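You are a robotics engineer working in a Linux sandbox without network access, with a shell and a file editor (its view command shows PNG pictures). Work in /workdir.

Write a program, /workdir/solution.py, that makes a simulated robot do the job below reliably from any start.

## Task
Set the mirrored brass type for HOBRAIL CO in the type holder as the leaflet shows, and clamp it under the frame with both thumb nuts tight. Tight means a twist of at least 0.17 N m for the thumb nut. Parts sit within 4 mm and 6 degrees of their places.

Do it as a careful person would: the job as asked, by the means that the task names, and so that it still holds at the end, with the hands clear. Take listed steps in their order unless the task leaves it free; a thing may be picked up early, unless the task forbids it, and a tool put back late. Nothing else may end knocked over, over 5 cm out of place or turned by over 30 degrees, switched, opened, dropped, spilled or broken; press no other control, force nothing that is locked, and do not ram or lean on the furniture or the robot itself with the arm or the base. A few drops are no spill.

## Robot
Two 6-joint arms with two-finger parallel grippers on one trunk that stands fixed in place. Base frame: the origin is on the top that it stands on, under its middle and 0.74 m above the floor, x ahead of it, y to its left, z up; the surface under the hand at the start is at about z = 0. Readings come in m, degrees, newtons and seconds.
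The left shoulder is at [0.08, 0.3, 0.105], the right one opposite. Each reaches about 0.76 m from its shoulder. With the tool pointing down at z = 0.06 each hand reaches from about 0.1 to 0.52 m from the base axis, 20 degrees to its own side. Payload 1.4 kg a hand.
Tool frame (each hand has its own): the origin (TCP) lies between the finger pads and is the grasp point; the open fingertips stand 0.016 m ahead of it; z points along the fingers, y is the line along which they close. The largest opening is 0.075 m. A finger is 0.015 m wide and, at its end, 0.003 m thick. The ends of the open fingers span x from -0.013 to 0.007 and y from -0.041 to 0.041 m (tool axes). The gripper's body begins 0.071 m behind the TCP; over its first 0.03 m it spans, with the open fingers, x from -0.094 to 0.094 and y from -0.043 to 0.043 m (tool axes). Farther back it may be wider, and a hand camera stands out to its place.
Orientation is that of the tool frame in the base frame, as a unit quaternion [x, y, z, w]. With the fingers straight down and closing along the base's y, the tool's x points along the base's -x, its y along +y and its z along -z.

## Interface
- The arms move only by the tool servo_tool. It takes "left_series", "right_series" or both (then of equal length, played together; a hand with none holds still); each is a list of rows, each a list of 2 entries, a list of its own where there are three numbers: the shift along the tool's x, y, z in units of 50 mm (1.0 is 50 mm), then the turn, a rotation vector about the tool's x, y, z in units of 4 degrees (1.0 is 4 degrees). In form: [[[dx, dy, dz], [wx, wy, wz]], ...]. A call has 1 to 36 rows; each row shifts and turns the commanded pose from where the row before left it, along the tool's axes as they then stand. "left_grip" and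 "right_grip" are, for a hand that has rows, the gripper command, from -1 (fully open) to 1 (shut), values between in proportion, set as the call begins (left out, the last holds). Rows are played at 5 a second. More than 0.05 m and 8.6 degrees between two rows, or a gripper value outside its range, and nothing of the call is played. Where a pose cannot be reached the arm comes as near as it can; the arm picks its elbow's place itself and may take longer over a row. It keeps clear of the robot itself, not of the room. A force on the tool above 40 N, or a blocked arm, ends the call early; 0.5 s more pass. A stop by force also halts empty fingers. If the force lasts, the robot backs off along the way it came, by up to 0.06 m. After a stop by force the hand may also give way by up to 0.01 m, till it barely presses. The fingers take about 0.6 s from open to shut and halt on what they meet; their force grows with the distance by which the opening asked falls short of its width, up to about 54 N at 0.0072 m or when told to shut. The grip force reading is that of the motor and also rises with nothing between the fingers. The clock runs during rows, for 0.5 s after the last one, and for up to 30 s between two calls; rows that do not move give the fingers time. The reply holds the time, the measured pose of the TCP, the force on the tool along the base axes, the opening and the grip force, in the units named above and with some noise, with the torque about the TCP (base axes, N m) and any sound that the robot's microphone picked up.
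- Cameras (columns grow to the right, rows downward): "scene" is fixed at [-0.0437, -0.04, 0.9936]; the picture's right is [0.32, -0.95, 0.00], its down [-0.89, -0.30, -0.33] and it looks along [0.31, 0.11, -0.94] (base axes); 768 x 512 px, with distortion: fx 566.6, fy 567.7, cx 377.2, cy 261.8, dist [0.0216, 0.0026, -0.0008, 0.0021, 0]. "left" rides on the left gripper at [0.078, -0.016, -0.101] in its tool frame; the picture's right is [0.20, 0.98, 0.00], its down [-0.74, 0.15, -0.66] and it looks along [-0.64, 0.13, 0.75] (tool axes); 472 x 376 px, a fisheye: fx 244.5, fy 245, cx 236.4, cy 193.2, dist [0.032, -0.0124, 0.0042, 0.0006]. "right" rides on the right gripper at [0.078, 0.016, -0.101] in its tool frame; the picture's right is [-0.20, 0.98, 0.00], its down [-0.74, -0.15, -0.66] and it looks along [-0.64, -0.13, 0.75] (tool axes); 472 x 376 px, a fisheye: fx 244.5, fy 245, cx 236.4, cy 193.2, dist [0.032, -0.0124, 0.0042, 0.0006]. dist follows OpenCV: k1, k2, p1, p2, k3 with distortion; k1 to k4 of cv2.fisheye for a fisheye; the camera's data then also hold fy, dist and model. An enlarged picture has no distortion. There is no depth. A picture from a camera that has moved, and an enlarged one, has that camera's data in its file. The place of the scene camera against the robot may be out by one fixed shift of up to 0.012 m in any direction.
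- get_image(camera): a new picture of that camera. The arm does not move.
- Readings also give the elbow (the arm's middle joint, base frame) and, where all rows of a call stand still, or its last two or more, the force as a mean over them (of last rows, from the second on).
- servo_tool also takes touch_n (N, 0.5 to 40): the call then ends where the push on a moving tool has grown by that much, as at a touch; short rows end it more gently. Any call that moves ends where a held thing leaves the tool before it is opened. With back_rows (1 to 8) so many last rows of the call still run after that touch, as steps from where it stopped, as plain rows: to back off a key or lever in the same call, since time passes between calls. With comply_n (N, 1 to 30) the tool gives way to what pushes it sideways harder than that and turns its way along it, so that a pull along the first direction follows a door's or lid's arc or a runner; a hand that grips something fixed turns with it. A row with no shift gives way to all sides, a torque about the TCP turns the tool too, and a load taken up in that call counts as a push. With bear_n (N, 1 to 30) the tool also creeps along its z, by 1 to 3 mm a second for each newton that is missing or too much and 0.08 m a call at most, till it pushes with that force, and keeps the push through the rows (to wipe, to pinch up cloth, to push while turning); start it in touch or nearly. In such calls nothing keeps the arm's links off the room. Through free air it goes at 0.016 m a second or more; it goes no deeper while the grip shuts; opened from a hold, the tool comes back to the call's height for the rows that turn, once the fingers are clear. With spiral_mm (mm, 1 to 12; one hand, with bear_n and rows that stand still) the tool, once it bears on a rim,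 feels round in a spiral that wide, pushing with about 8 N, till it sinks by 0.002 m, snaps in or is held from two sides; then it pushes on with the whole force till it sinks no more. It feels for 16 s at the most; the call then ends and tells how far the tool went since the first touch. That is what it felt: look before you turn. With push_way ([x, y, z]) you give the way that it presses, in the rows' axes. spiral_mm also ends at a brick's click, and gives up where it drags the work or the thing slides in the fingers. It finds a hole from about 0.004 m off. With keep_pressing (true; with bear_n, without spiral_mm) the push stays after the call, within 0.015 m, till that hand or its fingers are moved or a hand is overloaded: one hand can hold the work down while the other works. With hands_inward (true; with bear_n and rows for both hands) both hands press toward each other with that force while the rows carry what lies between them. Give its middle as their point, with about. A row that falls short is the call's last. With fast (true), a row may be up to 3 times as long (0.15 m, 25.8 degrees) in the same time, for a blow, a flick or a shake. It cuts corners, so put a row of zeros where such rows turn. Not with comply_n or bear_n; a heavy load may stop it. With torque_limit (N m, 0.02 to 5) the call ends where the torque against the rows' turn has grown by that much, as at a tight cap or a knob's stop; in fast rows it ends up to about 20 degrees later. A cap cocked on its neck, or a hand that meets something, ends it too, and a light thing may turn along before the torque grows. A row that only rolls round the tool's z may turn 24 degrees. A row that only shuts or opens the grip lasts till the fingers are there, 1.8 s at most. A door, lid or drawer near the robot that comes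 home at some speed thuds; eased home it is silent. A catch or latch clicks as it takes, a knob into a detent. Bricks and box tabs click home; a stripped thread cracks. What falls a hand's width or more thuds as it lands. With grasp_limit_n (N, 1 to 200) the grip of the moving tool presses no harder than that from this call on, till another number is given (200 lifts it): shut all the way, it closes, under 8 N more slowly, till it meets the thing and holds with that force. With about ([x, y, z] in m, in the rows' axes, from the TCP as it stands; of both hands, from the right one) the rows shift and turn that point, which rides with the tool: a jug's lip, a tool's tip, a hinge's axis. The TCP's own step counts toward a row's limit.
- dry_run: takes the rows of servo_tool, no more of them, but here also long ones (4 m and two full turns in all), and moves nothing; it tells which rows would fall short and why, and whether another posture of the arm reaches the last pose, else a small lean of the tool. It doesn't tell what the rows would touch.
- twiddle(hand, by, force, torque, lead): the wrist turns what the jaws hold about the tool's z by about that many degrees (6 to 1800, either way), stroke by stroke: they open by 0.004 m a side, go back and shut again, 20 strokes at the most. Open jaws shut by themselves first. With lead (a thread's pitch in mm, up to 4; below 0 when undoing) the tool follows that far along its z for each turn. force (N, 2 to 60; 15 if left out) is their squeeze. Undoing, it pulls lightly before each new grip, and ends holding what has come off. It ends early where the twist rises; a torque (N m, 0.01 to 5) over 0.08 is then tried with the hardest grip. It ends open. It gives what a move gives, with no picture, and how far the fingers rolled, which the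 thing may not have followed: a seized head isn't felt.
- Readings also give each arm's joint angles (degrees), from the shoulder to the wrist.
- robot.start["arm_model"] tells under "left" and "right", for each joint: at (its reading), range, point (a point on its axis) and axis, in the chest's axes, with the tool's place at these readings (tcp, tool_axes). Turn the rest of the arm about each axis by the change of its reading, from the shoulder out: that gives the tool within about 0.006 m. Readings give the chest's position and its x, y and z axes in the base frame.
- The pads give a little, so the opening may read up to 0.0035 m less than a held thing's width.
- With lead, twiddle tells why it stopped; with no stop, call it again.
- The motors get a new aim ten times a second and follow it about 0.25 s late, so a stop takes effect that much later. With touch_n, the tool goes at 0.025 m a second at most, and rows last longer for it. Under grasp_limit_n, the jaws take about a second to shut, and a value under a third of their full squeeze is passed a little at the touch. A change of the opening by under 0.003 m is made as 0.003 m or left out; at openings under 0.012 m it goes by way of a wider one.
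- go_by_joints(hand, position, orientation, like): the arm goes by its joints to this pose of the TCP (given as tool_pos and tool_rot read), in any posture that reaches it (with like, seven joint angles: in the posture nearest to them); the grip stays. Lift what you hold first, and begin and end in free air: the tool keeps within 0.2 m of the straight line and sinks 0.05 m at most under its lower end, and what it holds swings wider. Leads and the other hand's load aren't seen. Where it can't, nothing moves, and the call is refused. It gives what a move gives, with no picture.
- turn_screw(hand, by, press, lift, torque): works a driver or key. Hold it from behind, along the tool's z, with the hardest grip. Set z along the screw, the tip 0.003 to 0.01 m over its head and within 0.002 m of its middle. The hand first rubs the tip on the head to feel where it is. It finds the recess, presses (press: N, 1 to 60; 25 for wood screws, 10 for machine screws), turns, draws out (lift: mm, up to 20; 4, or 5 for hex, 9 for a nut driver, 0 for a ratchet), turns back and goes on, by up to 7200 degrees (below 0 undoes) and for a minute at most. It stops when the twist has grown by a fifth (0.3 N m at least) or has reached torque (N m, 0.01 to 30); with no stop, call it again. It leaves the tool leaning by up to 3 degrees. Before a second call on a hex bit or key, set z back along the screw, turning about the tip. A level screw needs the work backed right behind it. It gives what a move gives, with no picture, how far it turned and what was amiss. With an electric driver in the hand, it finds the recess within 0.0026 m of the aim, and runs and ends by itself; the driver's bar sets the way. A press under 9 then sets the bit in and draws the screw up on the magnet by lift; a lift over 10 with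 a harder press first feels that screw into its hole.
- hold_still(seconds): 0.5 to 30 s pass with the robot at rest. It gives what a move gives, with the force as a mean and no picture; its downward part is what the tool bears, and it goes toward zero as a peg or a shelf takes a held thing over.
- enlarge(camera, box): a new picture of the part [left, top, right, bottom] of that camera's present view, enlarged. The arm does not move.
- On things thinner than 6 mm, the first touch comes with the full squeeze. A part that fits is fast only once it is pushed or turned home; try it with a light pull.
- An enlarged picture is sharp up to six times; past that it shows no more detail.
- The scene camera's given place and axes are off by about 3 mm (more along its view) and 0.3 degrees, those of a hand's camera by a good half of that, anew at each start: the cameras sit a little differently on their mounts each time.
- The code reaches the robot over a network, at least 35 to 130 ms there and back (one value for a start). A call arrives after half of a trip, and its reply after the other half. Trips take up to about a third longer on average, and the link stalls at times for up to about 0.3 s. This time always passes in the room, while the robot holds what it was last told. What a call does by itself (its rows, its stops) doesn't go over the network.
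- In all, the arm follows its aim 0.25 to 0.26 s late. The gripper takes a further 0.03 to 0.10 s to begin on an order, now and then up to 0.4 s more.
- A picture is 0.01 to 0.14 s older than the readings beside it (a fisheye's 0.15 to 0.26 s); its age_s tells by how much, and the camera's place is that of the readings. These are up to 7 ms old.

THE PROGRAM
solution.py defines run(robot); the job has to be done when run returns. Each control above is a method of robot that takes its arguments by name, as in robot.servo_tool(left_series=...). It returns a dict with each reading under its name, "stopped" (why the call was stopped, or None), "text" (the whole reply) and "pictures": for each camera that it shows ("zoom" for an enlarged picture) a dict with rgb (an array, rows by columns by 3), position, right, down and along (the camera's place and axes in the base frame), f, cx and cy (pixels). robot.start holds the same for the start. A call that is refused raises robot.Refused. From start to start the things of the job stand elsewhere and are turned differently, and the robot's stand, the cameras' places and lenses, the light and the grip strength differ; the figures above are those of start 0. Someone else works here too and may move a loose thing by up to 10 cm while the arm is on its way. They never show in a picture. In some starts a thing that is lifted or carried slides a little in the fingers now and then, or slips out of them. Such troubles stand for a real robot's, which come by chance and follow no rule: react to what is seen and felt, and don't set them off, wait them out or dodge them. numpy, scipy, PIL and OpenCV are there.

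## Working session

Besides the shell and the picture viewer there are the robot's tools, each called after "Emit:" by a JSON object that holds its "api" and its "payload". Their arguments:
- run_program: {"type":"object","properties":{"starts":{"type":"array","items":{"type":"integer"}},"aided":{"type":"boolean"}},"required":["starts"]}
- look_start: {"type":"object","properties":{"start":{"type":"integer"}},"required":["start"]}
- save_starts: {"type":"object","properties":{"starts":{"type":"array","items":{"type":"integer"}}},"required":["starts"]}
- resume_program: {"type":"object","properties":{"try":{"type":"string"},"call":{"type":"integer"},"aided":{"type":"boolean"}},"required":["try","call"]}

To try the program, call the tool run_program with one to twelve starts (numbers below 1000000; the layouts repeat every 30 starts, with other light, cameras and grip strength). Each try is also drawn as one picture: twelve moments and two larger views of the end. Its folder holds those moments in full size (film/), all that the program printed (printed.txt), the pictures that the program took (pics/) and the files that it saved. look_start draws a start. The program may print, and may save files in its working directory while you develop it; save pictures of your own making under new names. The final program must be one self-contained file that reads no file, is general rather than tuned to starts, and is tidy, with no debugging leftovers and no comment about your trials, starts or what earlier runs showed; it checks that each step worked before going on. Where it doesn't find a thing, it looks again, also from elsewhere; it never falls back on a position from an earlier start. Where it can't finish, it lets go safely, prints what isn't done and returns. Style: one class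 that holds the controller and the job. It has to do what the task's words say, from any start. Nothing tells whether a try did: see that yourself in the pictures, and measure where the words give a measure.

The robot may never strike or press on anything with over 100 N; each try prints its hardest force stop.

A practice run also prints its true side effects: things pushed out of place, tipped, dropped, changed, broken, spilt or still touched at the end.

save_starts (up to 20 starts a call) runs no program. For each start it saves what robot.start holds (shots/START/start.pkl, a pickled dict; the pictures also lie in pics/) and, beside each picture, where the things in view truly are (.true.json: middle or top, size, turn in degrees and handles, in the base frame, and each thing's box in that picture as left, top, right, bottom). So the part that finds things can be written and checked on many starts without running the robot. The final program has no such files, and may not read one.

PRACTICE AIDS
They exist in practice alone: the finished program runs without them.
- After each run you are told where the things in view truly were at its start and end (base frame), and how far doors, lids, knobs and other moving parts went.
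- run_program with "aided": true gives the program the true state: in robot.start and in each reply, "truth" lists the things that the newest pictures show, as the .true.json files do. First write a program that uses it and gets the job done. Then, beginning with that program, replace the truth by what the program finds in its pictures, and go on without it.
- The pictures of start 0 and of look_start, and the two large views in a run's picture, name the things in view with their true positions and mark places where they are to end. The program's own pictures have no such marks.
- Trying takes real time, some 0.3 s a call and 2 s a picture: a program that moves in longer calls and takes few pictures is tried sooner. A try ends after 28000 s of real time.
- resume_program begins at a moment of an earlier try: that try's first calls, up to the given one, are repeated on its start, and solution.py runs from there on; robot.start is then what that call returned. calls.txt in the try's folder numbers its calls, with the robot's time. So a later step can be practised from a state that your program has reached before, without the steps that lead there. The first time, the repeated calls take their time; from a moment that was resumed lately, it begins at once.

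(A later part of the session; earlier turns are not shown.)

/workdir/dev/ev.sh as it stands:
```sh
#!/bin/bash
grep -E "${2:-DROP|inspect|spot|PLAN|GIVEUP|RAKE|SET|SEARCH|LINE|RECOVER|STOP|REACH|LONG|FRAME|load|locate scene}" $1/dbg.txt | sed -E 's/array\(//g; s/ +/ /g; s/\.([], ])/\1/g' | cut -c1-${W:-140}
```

```bash
cd /workdir; W=170 dev/ev.sh runs/071_start22 | tail -70; echo; W=170 dev/ev.sh runs/071_start52 | tail -40
```

```text
[380 t=581] load True w 17.8 F 30.1 in tool [ 8.06 0.6 32.45] [-0.01 14.79 0.46]
[382 t=586] load True w 17.8 F 30.2 in tool [ 8.26 -2.71 31.99] [ 0.14 14.4 0.4 ]
[404 t=611] SET L right True
[406 t=613] LINE True H 0.2,-0.1(0.2) O 0.3,0.6(-0.1) B 0.3,-0.9(-0.1) R 0.3,-0.3(-0.3) A 0.4,-0.3(0.4) I 0.4,-0.6(0.4) L 0.5,-0.4(0.3)
[406 t=613] PLAN _ [114 328 23] None 31.9s
[406 t=613] RAKE drawn out False
[406 t=613] RAKE _ [114 328 23]
[406 t=613] RAKE done False
[406 t=613] SEARCH ['_']
[406 t=613] inspect [114 328 12] False
[410 t=656] REACH as far as the arm can: row 12 (row 12: the arm would meet the robot's body; short by 0.006 m and 1.0 degrees)
[411 t=657] REACH ed as far as the arm can: row 2 (row 2: the arm would meet the robot's body; short by 0.008 m and 2.0 degrees)
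[412 t=658] REACH ed as far as the arm can: row 1 (row 1: the arm would meet the robot's body; short by 0.004 m and 6.0 degrees)
[433 t=667] spot 83 scene [('_', [520, 84], 0, 0.83)] flat
[433 t=667] spot 88 scene [('_', [177, 309], 0, 1.15)] flat
[433 t=667] spot 91 scene [('_', [177, 308], 0, 1.16)] flat
[433 t=667] inspect [166 308 7] False
[436 t=690] inspect [519 95 18] False
[439 t=699] inspect [114 328 12] True
[441 t=706] REACH as far as the arm can: row 22 (row 22: the arm would meet the robot's body; short by 0.021 m and 3.0 degrees)
[442 t=707] REACH hed as far as the arm can: row 2 (row 2: the arm would meet the robot's body; short by 0.01 m and 2.0 degrees)
[443 t=708] REACH ed as far as the arm can: row 1 (row 1: the arm would meet the robot's body; short by 0.004 m and 7.0 degrees)
[444 t=708] inspect [287 185 12] True
[447 t=719] inspect [287 95 12] True
[450 t=729] inspect [392 187 20] True
[453 t=740] inspect [392 97 20] True
[456 t=746] inspect [287 5 12] True
[459 t=751] inspect [392 7 20] True
[468 t=783] inspect [287 185 12] True
[472 t=791] spot 126 left [('_', [267, 222], 1, 1.22)] askew
[472 t=791] SEARCHED True 130s [('_', (267, 222, 1)), ('C', (294, -225, 1)), ('O', (299, 451, 1)), ('nut', (442, 66, 1)), ('nut', (419, 282, 1))]
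[472 t=791] PLAN _ [267 222 46] ('left', 1, [ 0, 0, -1]), None) 0.1s
[491 t=817] GIVEUP left _ w 0.0
[493 t=820] SEARCH ['_']
[493 t=820] inspect [263 255 12] False
[516 t=835] spot 153 scene [('_', [520, 84], 0, 0.82)] flat
[516 t=835] spot 158 scene [('_', [177, 308], 0, 1.16)] flat
[516 t=835] spot 161 scene [('_', [177, 308], 0, 1.15)] flat
[516 t=835] inspect [166 309 7] False
[519 t=859] inspect [519 95 18] False
[522 t=868] inspect [263 255 12] True
[525 t=874] spot 171 left [('_', [288, 217], -1, 1.21)] askew
[525 t=874] SEARCHED True 51s [('_', (288, 217, -1)), ('C', (294, -225, 1)), ('O', (299, 451, 1)), ('nut', (442, 66, 1)), ('nut', (419, 282, 1))]
[525 t=874] PLAN _ [288 217 72] ('left', 1, [0.61, 0 , 0.79]), ([220, -94, 18]), [-1, 0, 0]))) 35.0s
[542 t=922] GIVEUP left _ w 0.0
[544 t=925] SEARCH ['_']
[544 t=925] inspect [306 198 12] False
[566 t=936] spot 198 scene [('_', [520, 84], 0, 0.82)] flat
[566 t=936] spot 203 scene [('_', [177, 309], 0, 1.14)] flat
[566 t=936] spot 206 scene [('_', [177, 308], 0, 1.15)] flat
[566 t=936] inspect [166 309 7] False
[569 t=961] spot 211 left [('_', [174, 308], 0, 1.15)] flat
[569 t=961] SEARCHED True 43s [('_', (174, 308, 0)), ('C', (294, -225, 1)), ('O', (299, 451, 1)), ('nut', (442, 66, 1)), ('nut', (419, 282, 1))]
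[569 t=961] PLAN _ [174 308 6] None 36.0s
[569 t=961] RAKE drawn out False
[569 t=961] RAKE _ [174 308 6]
[577 t=1013] RAKE done True
[577 t=1013] SEARCH ['_']
[577 t=1013] inspect [164 410 12] False
[599 t=1023] spot 246 scene [('_', [148, 410], 0, 1.15)] flat
[599 t=1023] inspect [148 399 6] False
[602 t=1045] inspect [164 410 12] True
[605 t=1050] spot 254 left [('_', [142, 411], 0, 1.27)] askew
[605 t=1050] SEARCHED True 46s [('_', (142, 411, 0)), ('C', (294, -225, 1)), ('O', (299, 451, 1)), ('nut', (442, 66, 1)), ('nut', (419, 282, 1))]
[605 t=1050] PLAN _ [142 411 10] ('left', 1, [0.9 , 0 , 0.44]), ([240, -94, 18]), [-1, 0, 0]))) 30.0s
[616 t=1093] GIVEUP left _ w 21.5
[618 t=1096] SEARCH ['_']
[618 t=1096] inspect [145 395 12] False
[640 t=1106] spot 263 scene [('_', [522, 88], 1, 0.79)] upright
[640 t=1106] inspect [522 88 11] False

[467 t=690] spot 107 scene [('_', [160, 297], 0, 1.11), ('_', [162, 303], 0, 1.17)] flat
[467 t=690] inspect [149 297 9] False
[470 t=711] inspect [ 231 -417 12] True
[474 t=722] spot 115 right [('_', [308, -474], -1, 1.21)] askew
[474 t=722] SEARCHED True 65s [('_', (308, -474, -1)), ('C', (280, -233, 1)), ('O', (284, 438, 1)), ('nut', (426, 54, 1)), ('nut', (403, 269, 1))]
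[474 t=722] PLAN _ [ 308 -474 25] ('right', 0, [ 0 , -0.26, 0.97]), ([274, -97, 35]), [-0, 0, -1]))) 33.5s
[496 t=776] GIVEUP right _ w 1.9
[498 t=779] SEARCH ['_']
[498 t=779] inspect [ 314 -478 12] False
[521 t=798] spot 147 scene [('_', [161, 300], 0, 1.17)] flat
[521 t=798] spot 150 scene [('_', [160, 297], 0, 1.17), ('_', [162, 303], 0, 1.2)] flat
[521 t=798] inspect [149 297 9] False
[524 t=818] spot 155 left [('_', [161, 297], 0, 1.12)] flat
[524 t=818] SEARCHED True 50s [('_', (161, 297, 0)), ('C', (280, -233, 1)), ('O', (284, 438, 1)), ('nut', (426, 54, 1)), ('nut', (403, 269, 1))]
[524 t=818] PLAN _ [161 297 6] None 37.8s
[524 t=818] RAKE drawn out False
[524 t=818] RAKE _ [161 297 6]
[524 t=818] RAKE done False
[524 t=818] SEARCH ['_']
[524 t=818] inspect [150 297 12] False
[546 t=858] spot 187 scene [('_', [161, 300], 0, 1.18)] flat
[546 t=858] spot 190 scene [('_', [160, 297], 0, 1.14)] flat
[546 t=858] inspect [149 297 9] False
[549 t=879] inspect [150 297 12] True
[552 t=885] inspect [273 179 12] True
[555 t=898] spot 201 left [('_', [271, 166], 1, 1.21)] askew
[555 t=898] SEARCHED True 70s [('_', (271, 166, 1)), ('C', (280, -233, 1)), ('O', (284, 438, 1)), ('nut', (426, 54, 1)), ('nut', (403, 269, 1))]
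[555 t=898] PLAN _ [271 166 39] None 34.0s
[568 t=944] REACH ed as far as the arm can: row 3 (row 3: the arm would meet the robot's body; short by 0.003 m and 6.0 degrees)
[570 t=945] REACH ed as far as the arm can: row 1 (row 1: the arm would meet the robot's body; short by 0.008 m and 5.0 degrees)
[572 t=946] REACH ed as far as the arm can: row 1 (row 1: the arm would meet the robot's body; short by 0.008 m and 7.0 degrees)
[574 t=948] REACH ed as far as the arm can: row 1 (row 1: the arm would meet the robot's body; short by 0.006 m and 6.0 degrees)
[577 t=951] GIVEUP left _ w 0.0
[579 t=954] RAKE drawn out True
[579 t=954] SEARCH ['_']
[579 t=954] inspect [239 176 12] False
[601 t=965] spot 223 scene [('_', [358, -335], 0, 0.76)] flat
[601 t=965] spot 233 scene [('_', [160, 297], 0, 1.15)] flat
[601 t=965] spot 236 scene [('_', [160, 297], 0, 1.13)] flat
[601 t=965] inspect [149 297 9] False
```

```bash
cd /workdir; cat src/a_head.py
```

```text
"""Sets the mirrored type HOBRAIL CO in its holder and clamps it under the frame.

Parts are found by fitting edge models of them to the camera pictures. Every fit also
refines an estimate of the arm's joint errors, and each grasp and each placement is aimed
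from a fresh look through the hand's own camera.

Lengths are in mm and angles in degrees; poses are 4x4 matrices in the base frame.
"""
import functools
import itertools
from types import SimpleNamespace as Record

import cv2
import numpy as np
from numpy.lib.stride_tricks import sliding_window_view
from scipy.ndimage import gaussian_filter1d, maximum_filter, maximum_filter1d
from scipy.optimize import lsq_linear
from scipy.spatial import ConvexHull
from scipy.spatial.transform import Rotation

HANDS = ("left", "right")
JOINTS = [0, 1, 3, 4, 5, 6]
STILL = [[0, 0, 0], [0, 0, 0]]
STEP_SECONDS = 2400
# The likely sizes of an arm's unknown errors: six joint offsets, the sag of three joints and a shift of the whole.
ARM_ERRORS = np.array([2.0] * 6 + [1.0] * 3 + [6.0, 6.0, 1.5])

# The line in the leaflet's order, from the reader's right; "_" is the spacer.
LINE = "HOBRAIL_CO"
WIDTHS = {"H": 18.1, "O": 20.4, "B": 15.6, "R": 16.7, "A": 22.0, "I": 12.0, "L": 14.2, "_": 13.0, "C": 19.4}
# Outlines of the mirrored faces seen from above, as x y pairs.
GLYPHS = {
    "H": ["-7.6 7.9 -7.6 -7.9 -3.9 -7.9 -3.9 -1.1 4 -1.1 4 -7.9 7.6 -7.9 7.6 7.9 4 7.9 4 1.6 -3.9 1.6 -3.9 7.9"],
    "O": ["0 7.9 -3.6 7.4 -6.5 5.8 -8.3 3.2 -8.9 0 -8.3 -3.2 -6.5 -5.8 -3.6 -7.4 "
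          "0 -7.9 3.6 -7.4 6.5 -5.8 8.3 -3.2 8.9 0 8.3 3.2 6.5 5.8 3.6 7.4",
          "0 5.4 -2.8 4.8 -4.6 2.8 -5.2 0 -4.6 -2.8 -2.8 -4.8 0 -5.4 2.8 -4.8 4.6 -2.8 5.2 0 4.6 2.8 2.8 4.8"],
    "B": ["-3.5 7.4 -4.9 6.1 -5.5 4.5 -5.3 2.2 -3.3 .5 -5.1 -.5 -6.1 -1.9 -6.3 -4.3 -5.6 -6.2 -4.5 -7.2 "
          "-2.1 -7.9 6.4 -7.9 6.4 7.9 -1.2 7.9",
          "-3.3 -2.4 -1.6 -1 3.4 -1 3.4 -5.6 -1.5 -5.6 -3.3 -4.3", "-2.5 4.4 -1 5.5 3.4 5.5 3.4 1.5 -1 1.5 -2.4 2.4"],
    "R": ["6.9 7.9 -1.7 7.9 -3.6 7.3 -5.2 6.2 -6.2 4.3 -6 1.7 -5 0 -3 -1.4 -6.9 -7.9 -3.4 -7.9 .3 -1.9 "
          "3.9 -1.9 3.9 -7.9 6.9 -7.9", "-3 4.1 -1.3 5.4 3.9 5.4 3.9 .7 -1.3 .7 -3 2"],
    "A": ["-2.4 7.9 -9.5 -7.9 -5.6 -7.9 -3.7 -3.9 3.7 -3.9 5.6 -7.9 9.5 -7.9 2.4 7.9", "0 5.4 2.8 -1.3 -2.8 -1.3"],
    "I": ["-2.1 7.9 -2.1 -7.9 2.1 -7.9 2.1 7.9"],
    "L": ["5.6 7.9 2.5 7.9 2.5 -5.5 -5.6 -5.5 -5.6 -7.9 5.6 -7.9"],
    "C": ["-5.7 6.7 -8 3.9 -4.9 3.1 -3.8 4.5 -2.1 5.3 .2 5.5 2 5.1 3.5 3.9 4.6 1.3 4.6 -.9 3.5 -3.7 1.5 -5.1 "
          "-1 -5.4 -3.5 -4.6 -5.3 -2.5 -8.2 -3.5 -6.4 -6.1 -3 -7.6 0 -7.9 3.2 -7.4 5.8 -6 7.6 -3.4 8.3 0 "
          "7.8 3.3 6.4 5.7 4.4 7.1 1.1 8 -3.1 7.8"],
}
BOARD_TOP, BOARD_SIZE = 12.0, (840.0, 330.0)
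FOOT_DEPTH, FOOT_TOP, HEAD_DEPTH, HEAD_TOP, FACE_TOP = 22.0, 10.0, 18.6, 23.2, 25.0
HOLDER_SIZE, SLOT_SIZE, SLOT_FLOOR = (261.0, 55.8, 22.0), (174.4, 23.2), 12.0
STUD_X, STUD_TOP = 114.8, 36.0
FRAME_SIZE, WINDOW_SIZE, FRAME_REST = (257.0, 49.9, 8.0), (174.9, 20.2), 8.0
FRAME_TOP = HOLDER_SIZE[2] + FRAME_SIZE[2]
NUT_RADIUS, NUT_HEIGHT, PITCH = 12.0, 15.0, 1.0

# A finger's corners in the tool frame as (x, distance outward from its pad, z).
FINGER = np.array([[-4, 0, 16], [6, 0, 16], [-4, 3, 16], [6, 3, 16], [8, 0, 8], [8, 4, 8], [-15, 0, 2], [-15, 4, 2],
                   [-62, 0, -62], [-62, 22, -62], [14, 0, -62], [14, 26, -50]], float)
TIP = np.array([1.0, 0.0, 16.0])


def rotation(vector):
    return cv2.Rodrigues(np.radians(np.asarray(vector, float)))[0]


def turn_of(matrix):
    return np.degrees(Rotation.from_matrix(matrix[..., :3, :3]).as_rotvec())


def pose(place=(0, 0, 0), turn=(0, 0, 0)):
    """The pose at a place, turned by a rotation vector or a matrix."""
    matrix = np.eye(4)
    matrix[:3, :3] = turn if np.ndim(turn) == 2 else rotation(turn)
    matrix[:3, 3] = place
    return matrix


def inverse(matrix):
    return pose(-matrix[:3, :3].T @ matrix[:3, 3], matrix[:3, :3].T)


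def carry(matrix, points):
    return np.asarray(points, float) @ matrix[:3, :3].T + matrix[:3, 3]


def nudged(matrix, step):
    """The pose shifted by step[:3] and turned about its own origin by step[3:], in base axes."""
    return pose(matrix[:3, 3] + step[:3], rotation(step[3:]) @ matrix[:3, :3])


def difference(new, old):
    """The step for which nudged(old, step) is new; either may be a stack of poses."""
    return np.concatenate([(new - old)[..., :3, 3], turn_of(new[..., :3, :3] @ old[..., :3, :3].swapaxes(-1, -2))], -1)


def lever(offset):
    """Maps a small step about one point to the same step about a point at that offset."""
    matrix = np.eye(6)
    matrix[:3, 3:] = np.radians(np.cross(np.eye(3), offset).T)
    return matrix


def spread_along(matrix, deviations):
    """The covariance of a step with these deviations along and about a pose's own axes."""
    root = np.kron(np.eye(2), matrix[:3, :3]) * deviations
    return root @ root.T


def orthonormal(columns):
    u, _, vt = np.linalg.svd(np.array(columns, float).T)
    return u @ vt


def heading(vector):
    return np.degrees(np.arctan2(vector[..., 1], vector[..., 0]))


def wrapped(angle):
    return (angle + 180) % 360 - 180


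def at_least(height, matrix):
    """The pose, raised to a height if it is lower."""
    return pose([0, 0, max(0, height - matrix[2, 3])]) @ matrix


def pointing_down(place, yaw, lean=0.0):
    """A tool pose with the fingers down, leaning forward, and the camera looking toward yaw."""
    return pose(place, rotation([0, 0, yaw]) @ rotation([0, 180 - lean, 0]))


def rectangle(length, width, z):
    return np.array([[-length, -width, 2 * z], [length, -width, 2 * z], [length, width, 2 * z], [-length, width, 2 * z]]) / 2


def circle(x, radius, z, count=16):
    angles = np.arange(count) * 2 * np.pi / count
    radius *= 1 + 1.6 / count ** 2 * 2
    return np.c_[x + radius * np.cos(angles), radius * np.sin(angles), np.full(count, z)]


def outline(points):
    return list(zip(points, np.roll(points, -1, 0)))


def box_edges(length, width, bottom, top):
    low, high = rectangle(length, width, bottom), rectangle(length, width, top)
    return outline(low) + outline(high) + list(zip(low, high))


def box_corners(low, high):
    return np.array(list(itertools.product(*zip(low, high))), float)


def solid(points):
    """The planes that bound the convex hull of the points."""
    return np.unique(ConvexHull(points).equations.round(6) + 0.0, axis=0)


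def ring_solids(outer, inner, bottom, top):
    (length, width), (gap_x, gap_y) = np.array(outer[:2]) / 2, np.array(inner) / 2
    return [solid(box_corners(low, high)) for side in (-1, 1) for low, high in (
        ((-length, side * gap_y, bottom), (length, side * width, top)),
        ((side * gap_x, -width, bottom), (side * length, width, top)))]


def placed(solids, matrix):
    back = inverse(matrix)
    return [planes @ back for planes in solids]


def hidden(points, eye, solids):
    """Which points have a solid between them and the eye."""
    result = np.zeros(np.broadcast_shapes(points.shape, eye.shape)[:-1], bool)
    for planes in solids:
        near = points @ planes[:, :3].T + planes[:, 3] + 0.15
        far = eye @ planes[:, :3].T + planes[:, 3] + 0.15
        crossing = near / (near - far + 1e-9)
        enter = np.where(near > 0, np.where(far > 0, 2, crossing), 0).max(-1)
        result |= enter < np.where(far > 0, crossing, 1).min(-1)
    return result


def clearance(points, solids):
    """How far each point stays outside the solids, at least."""
    return np.min([(points @ planes[:, :3].T + planes[:, 3]).max(1) for planes in solids] + [np.full(len(points), 999)], axis=0)


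def make_shape(name, edges, solids, corners, step, flanks=()):
    """Samples a part's edges. Flanks (start, end, normal) on round faces show only on the outline."""
    points, runs, normals = [], [], []
    for start, end, normal in [(*edge, np.zeros(3)) for edge in edges] + list(flanks):
        start, end = np.array(start, float), np.array(end, float)
        count = max(1, round(np.linalg.norm(end - start) / step))
        points += [start + (end - start) * (i + 0.5) / count for i in range(count)]
        runs += [(end - start) / count] * count
        normals += [normal] * count
    return Record(name=name, points=np.array(points), runs=np.array(runs), normals=np.array(normals),
                  solids=solids, corners=corners, glyph=None, rests=[np.eye(4)], period=180, brass=False, faint=0.05,
                  small=np.ptp(corners[:, 0]) < 50)


def round_flanks(x, radius, bottom, top):
    return [((x + radius * c, radius * s, bottom), (x + radius * c, radius * s, top), np.array([c, s, 0]))
            for c, s in zip(np.cos(np.arange(24) * np.pi / 12), np.sin(np.arange(24) * np.pi / 12))]


def resting(corners, turn):
    """The pose in which a part so turned lies on z = 0, with its middle over the origin."""
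    turned = corners @ rotation(turn).T
    middle = (turned.min(0) + turned.max(0)) / 2
    return pose([-middle[0], -middle[1], -turned[:, 2].min()], turn)


def tumbles(shape):
    """Poses of a part, with its middle at the origin, for all the ways in which it may lean."""
    poses = []
    for tilt in range(0, 181, 18):
        count = max(1, round(shape.period / 18 * np.sin(np.radians(tilt))))
        turns = [rotation([tilt, 0, 0]) @ rotation([0, 0, shape.period * i / count]) for i in range(count)]
        poses += [pose(turn=turn) @ pose(-shape.corners.mean(0)) for turn in turns]
    return poses


def block_shape(letter):
    x, foot, head = WIDTHS[letter] / 2, FOOT_DEPTH / 2, HEAD_DEPTH / 2
    half = [(foot, 0), (foot, FOOT_TOP), (head, FOOT_TOP), (head, HEAD_TOP)]
    profile = half + [(-y, z) for y, z in half[::-1]]
    sides = [np.array([(side, y, z) for y, z in profile]) for side in (-x, x)]
    edges = outline(sides[0]) + outline(sides[1]) + list(zip(*sides))
    loops = [np.array(text.split(), float).reshape(-1, 2) for text in GLYPHS.get(letter, [])]
    faces = [np.c_[loop, np.full(len(loop), FACE_TOP)] for loop in loops]
    solids = [solid(box_corners((-x, -foot, 0), (x, foot, FOOT_TOP))),
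              solid(box_corners((-x, -head, 0), (x, head, HEAD_TOP)))]
    shape = make_shape(letter, edges + [edge for face in faces for edge in outline(face)], solids,
                       np.vstack(sides + faces[:1]), 2.2)
    shape.period = 180 if letter in "HOI_" else 360
    tipped = 90 + np.degrees(np.arctan2(foot - head, HEAD_TOP - FOOT_TOP))
    turns = [(0, 0, 0), (0, 90, 0), (tipped, 0, 0), (0, 180, 0), (0, -90, 0), (-tipped, 0, 0)]
    shape.rests = [resting(shape.corners, turn) for turn in turns]
    shape.width, shape.plane, shape.brass = 2 * x, FACE_TOP if loops else HEAD_TOP, bool(loops)
    shape.faint = 0.05 if loops else 0.025
    shape.grasps = grasp_choices([(1, HEAD_DEPTH, [0, 0, 15.8]), (0, 2 * x, [0, 0, 8]), (2, shape.plane, [0, 0, shape.plane / 2])])
    rim = np.vstack([np.linspace(FINGER[a], FINGER[b], 40) for a, b in ((0, 6), (6, 8), (1, 4), (4, 10))])
    for grasp in shape.grasps:
        # To be set, a block must stand proud of the fingers on the side that meets its neighbour.
        pads = carry(grasp.pose, rim)
        excess = max(0, pads[pads[:, 2] < HEAD_TOP + 0.5, 0].max(initial=0) - x + 0.5)
        grasp.final = grasp.axis == 1 and grasp.pose[2, 2] < -0.85 and excess < x + 2.5
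        grasp.pose[0, 3] -= excess * grasp.final
    if loops:
        mask = cv2.fillPoly(np.zeros((240, 240), np.uint8), [np.int32(loop * 10 + 120) for loop in loops], 255)
        grid = np.array(list(itertools.product(np.arange(-x + 1, x - 0.9, 0.8), np.arange(-8.4, 8.5, 0.8))))
        cells = np.int32(grid * 10 + 120)
        shape.glyph = Record(points=np.c_[grid, np.full(len(grid), FACE_TOP)],
                             ink=cv2.GaussianBlur(mask, (0, 0), 4)[cells[:, 1], cells[:, 0]] / 255)
    return shape


def nut_shape():
    face, low, high = circle(0, 10.85, NUT_HEIGHT, 24), circle(0, 11.65, 4.8, 24), circle(0, 11.65, 13.6, 24)
    collar = circle(0, 6, 0, 16)
    edges = [edge for loop in (face, low, collar, circle(0, 3.7, NUT_HEIGHT, 12), circle(0, 3.7, 0, 12)) for edge in outline(loop)]
    solids = [solid(np.vstack(loops) * [0.99, 0.99, 1]) for loops in ((face, low, high), (collar, collar + [0, 0, 5]))]
    shape = make_shape("nut", edges, solids, np.vstack([face, low, high, collar]), 2.5, round_flanks(0, 11.8, 5, 13.6))
    shape.rests += [resting(shape.corners, turn) for turn in ((0, 90, 0), (0, 180, 0))]
    shape.width, shape.plane, shape.period, shape.brass = 2 * NUT_RADIUS, NUT_HEIGHT, 0, True
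    plumb = Record(pose=pose([0, 0, 23.5], [0, 180, 0]), width=shape.width, final=True)
    leaning = [grasp for grasp in grasp_choices([(1, shape.width, [0, 0, 8.5])], 4.5, 0) if grasp.pose[1, 1] > 0 and grasp.pose[2, 2] > -0.99]
    shape.grasps = [Record(pose=pose(turn=[0, 0, yaw]) @ grasp.pose, width=grasp.width, axis=1, final=grasp.final)
                    for yaw in range(0, 360, 30) for grasp in [plumb] + leaning]
    return shape


def grasp_choices(axes, overshoot=0.0, rise=5.0):
    """Tool poses in a part's frame, for (closing axis, width, point between the fingertips) entries."""
    choices = []
    angles = np.add.outer([0, 90, 180, 270], [0, 15, 26, 37.5, 52.5, 64, 75]).ravel()
    for (axis, width, point), sign, angle in itertools.product(axes, (1, -1), angles):
        closing = sign * np.eye(3)[axis]
        forward = rotation(closing * angle) @ -np.eye(3)[0 if axis == 2 else 2]
        turn = np.c_[np.cross(closing, forward), closing, forward]
        tip = point + forward * [overshoot, 0, 0] + [0, 0, rise * abs(turn[2, 0])]
        choices.append(Record(pose=pose(tip - turn @ TIP, turn), width=width, axis=axis, final=False))
    return choices


def holder_shape():
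    length, width, top = HOLDER_SIZE
    edges = box_edges(length, width, 0, top) + box_edges(*SLOT_SIZE, SLOT_FLOOR, top)
    solids = ring_solids(HOLDER_SIZE, SLOT_SIZE, 0, top)
    solids.append(solid(np.vstack([rectangle(length, width, z) for z in (0, SLOT_FLOOR)])))
    flanks = []
    for x in (-STUD_X, STUD_X):
        edges += outline(circle(x, 2.05, STUD_TOP, 8))
        flanks += round_flanks(x, 3, top, STUD_TOP - 1)
        solids.append(solid(np.vstack([circle(x, 2.6, top, 8), circle(x, 2.6, STUD_TOP - 1, 8)])))
    shape = make_shape("holder", edges, solids, np.vstack([rectangle(length, width, z) for z in (0, top)]), 4, flanks)
    shape.width, shape.plane, shape.grasps = width, top, grasp_choices([(1, width, [0, 0, 7])])
    return shape


def frame_shape():
    length, width, top = FRAME_SIZE
    edges = box_edges(length, width, 0, top) + box_edges(*WINDOW_SIZE, 0, top)
    edges += outline(circle(-STUD_X, 3.25, top, 12)) + outline(circle(STUD_X, 3.25, top, 12))
    shape = make_shape("frame", edges, ring_solids(FRAME_SIZE, WINDOW_SIZE, 0, top),
                       np.vstack([rectangle(length, width, z) for z in (0, top)]), 4)
    shape.width, shape.plane, shape.grasps = width, top, grasp_choices([(1, width, [0, 0, 2.3])])
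    for grasp in shape.grasps:
        # Held a little off its middle, the frame shows the end of its window to the hand's camera.
        grasp.pose[0, 3] += 12 * np.sign(grasp.pose[0, 0])
        grasp.final = grasp.pose[2, 2] < -0.8
    return shape


def joined(shape, others):
    """A shape with other (shape, pose) pairs fixed to it."""
    members = [(shape, np.eye(4))] + others
    return Record(**{**vars(shape),
                     "points": np.vstack([carry(where, member.points) for member, where in members]),
                     "runs": np.vstack([member.runs @ where[:3, :3].T for member, where in members]),
                     "normals": np.vstack([member.normals @ where[:3, :3].T for member, where in members]),
                     "solids": [planes for member, where in members for planes in placed(member.solids, where)]})


def board_shape():
    top = rectangle(*BOARD_SIZE, 0)
    shape = make_shape("board", outline(top), [], top, 12)
    shape.plane = 0
    return shape


def pad_shape(opening):
    """The outline of both pads near their tips, in the tool frame."""
    edges = [edge for y in (-opening / 2, opening / 2) for edge in
             (((-3.5, y, 16), (5.5, y, 16)), ((-4.5, y, 15.4), (-12.5, y, 6)))]
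    return make_shape("pads", edges, [], FINGER, 1.0)


def hand_hulls(opening):
    """The corners of the two fingers, the gripper's body and the wrist, in the tool frame."""
    fingers = [(FINGER + [0, opening / 2, 0]) * [1, side, 1] for side in (-1, 1)]
    return fingers + [box_corners((-70, -45, -100), (42, 45, -66)), box_corners((-32, -32, -220), (32, 32, -100))]


@functools.cache
def hand_points(opening):
    """Points spread over the fingers, the body, the camera and the wrist, in the tool frame."""
    left, right, _, wrist = hand_hulls(opening)
    points = [list(itertools.product(np.linspace(-94, 94, 18), np.linspace(-43, 43, 9), [-71])),
              list(itertools.product([-94, 98], np.linspace(-43, 43, 9), [-101])), box_corners((64, -30, -125), (98, 30, -93)), wrist]
    for hull in (left, right):
        edges = {tuple(sorted(edge)) for face in ConvexHull(hull).simplices for edge in outline(face)}
        points += [np.linspace(hull[a], hull[b], int(np.linalg.norm(hull[a] - hull[b]) / 11) + 2) for a, b in edges]
    return np.unique(np.vstack(points), axis=0)
```

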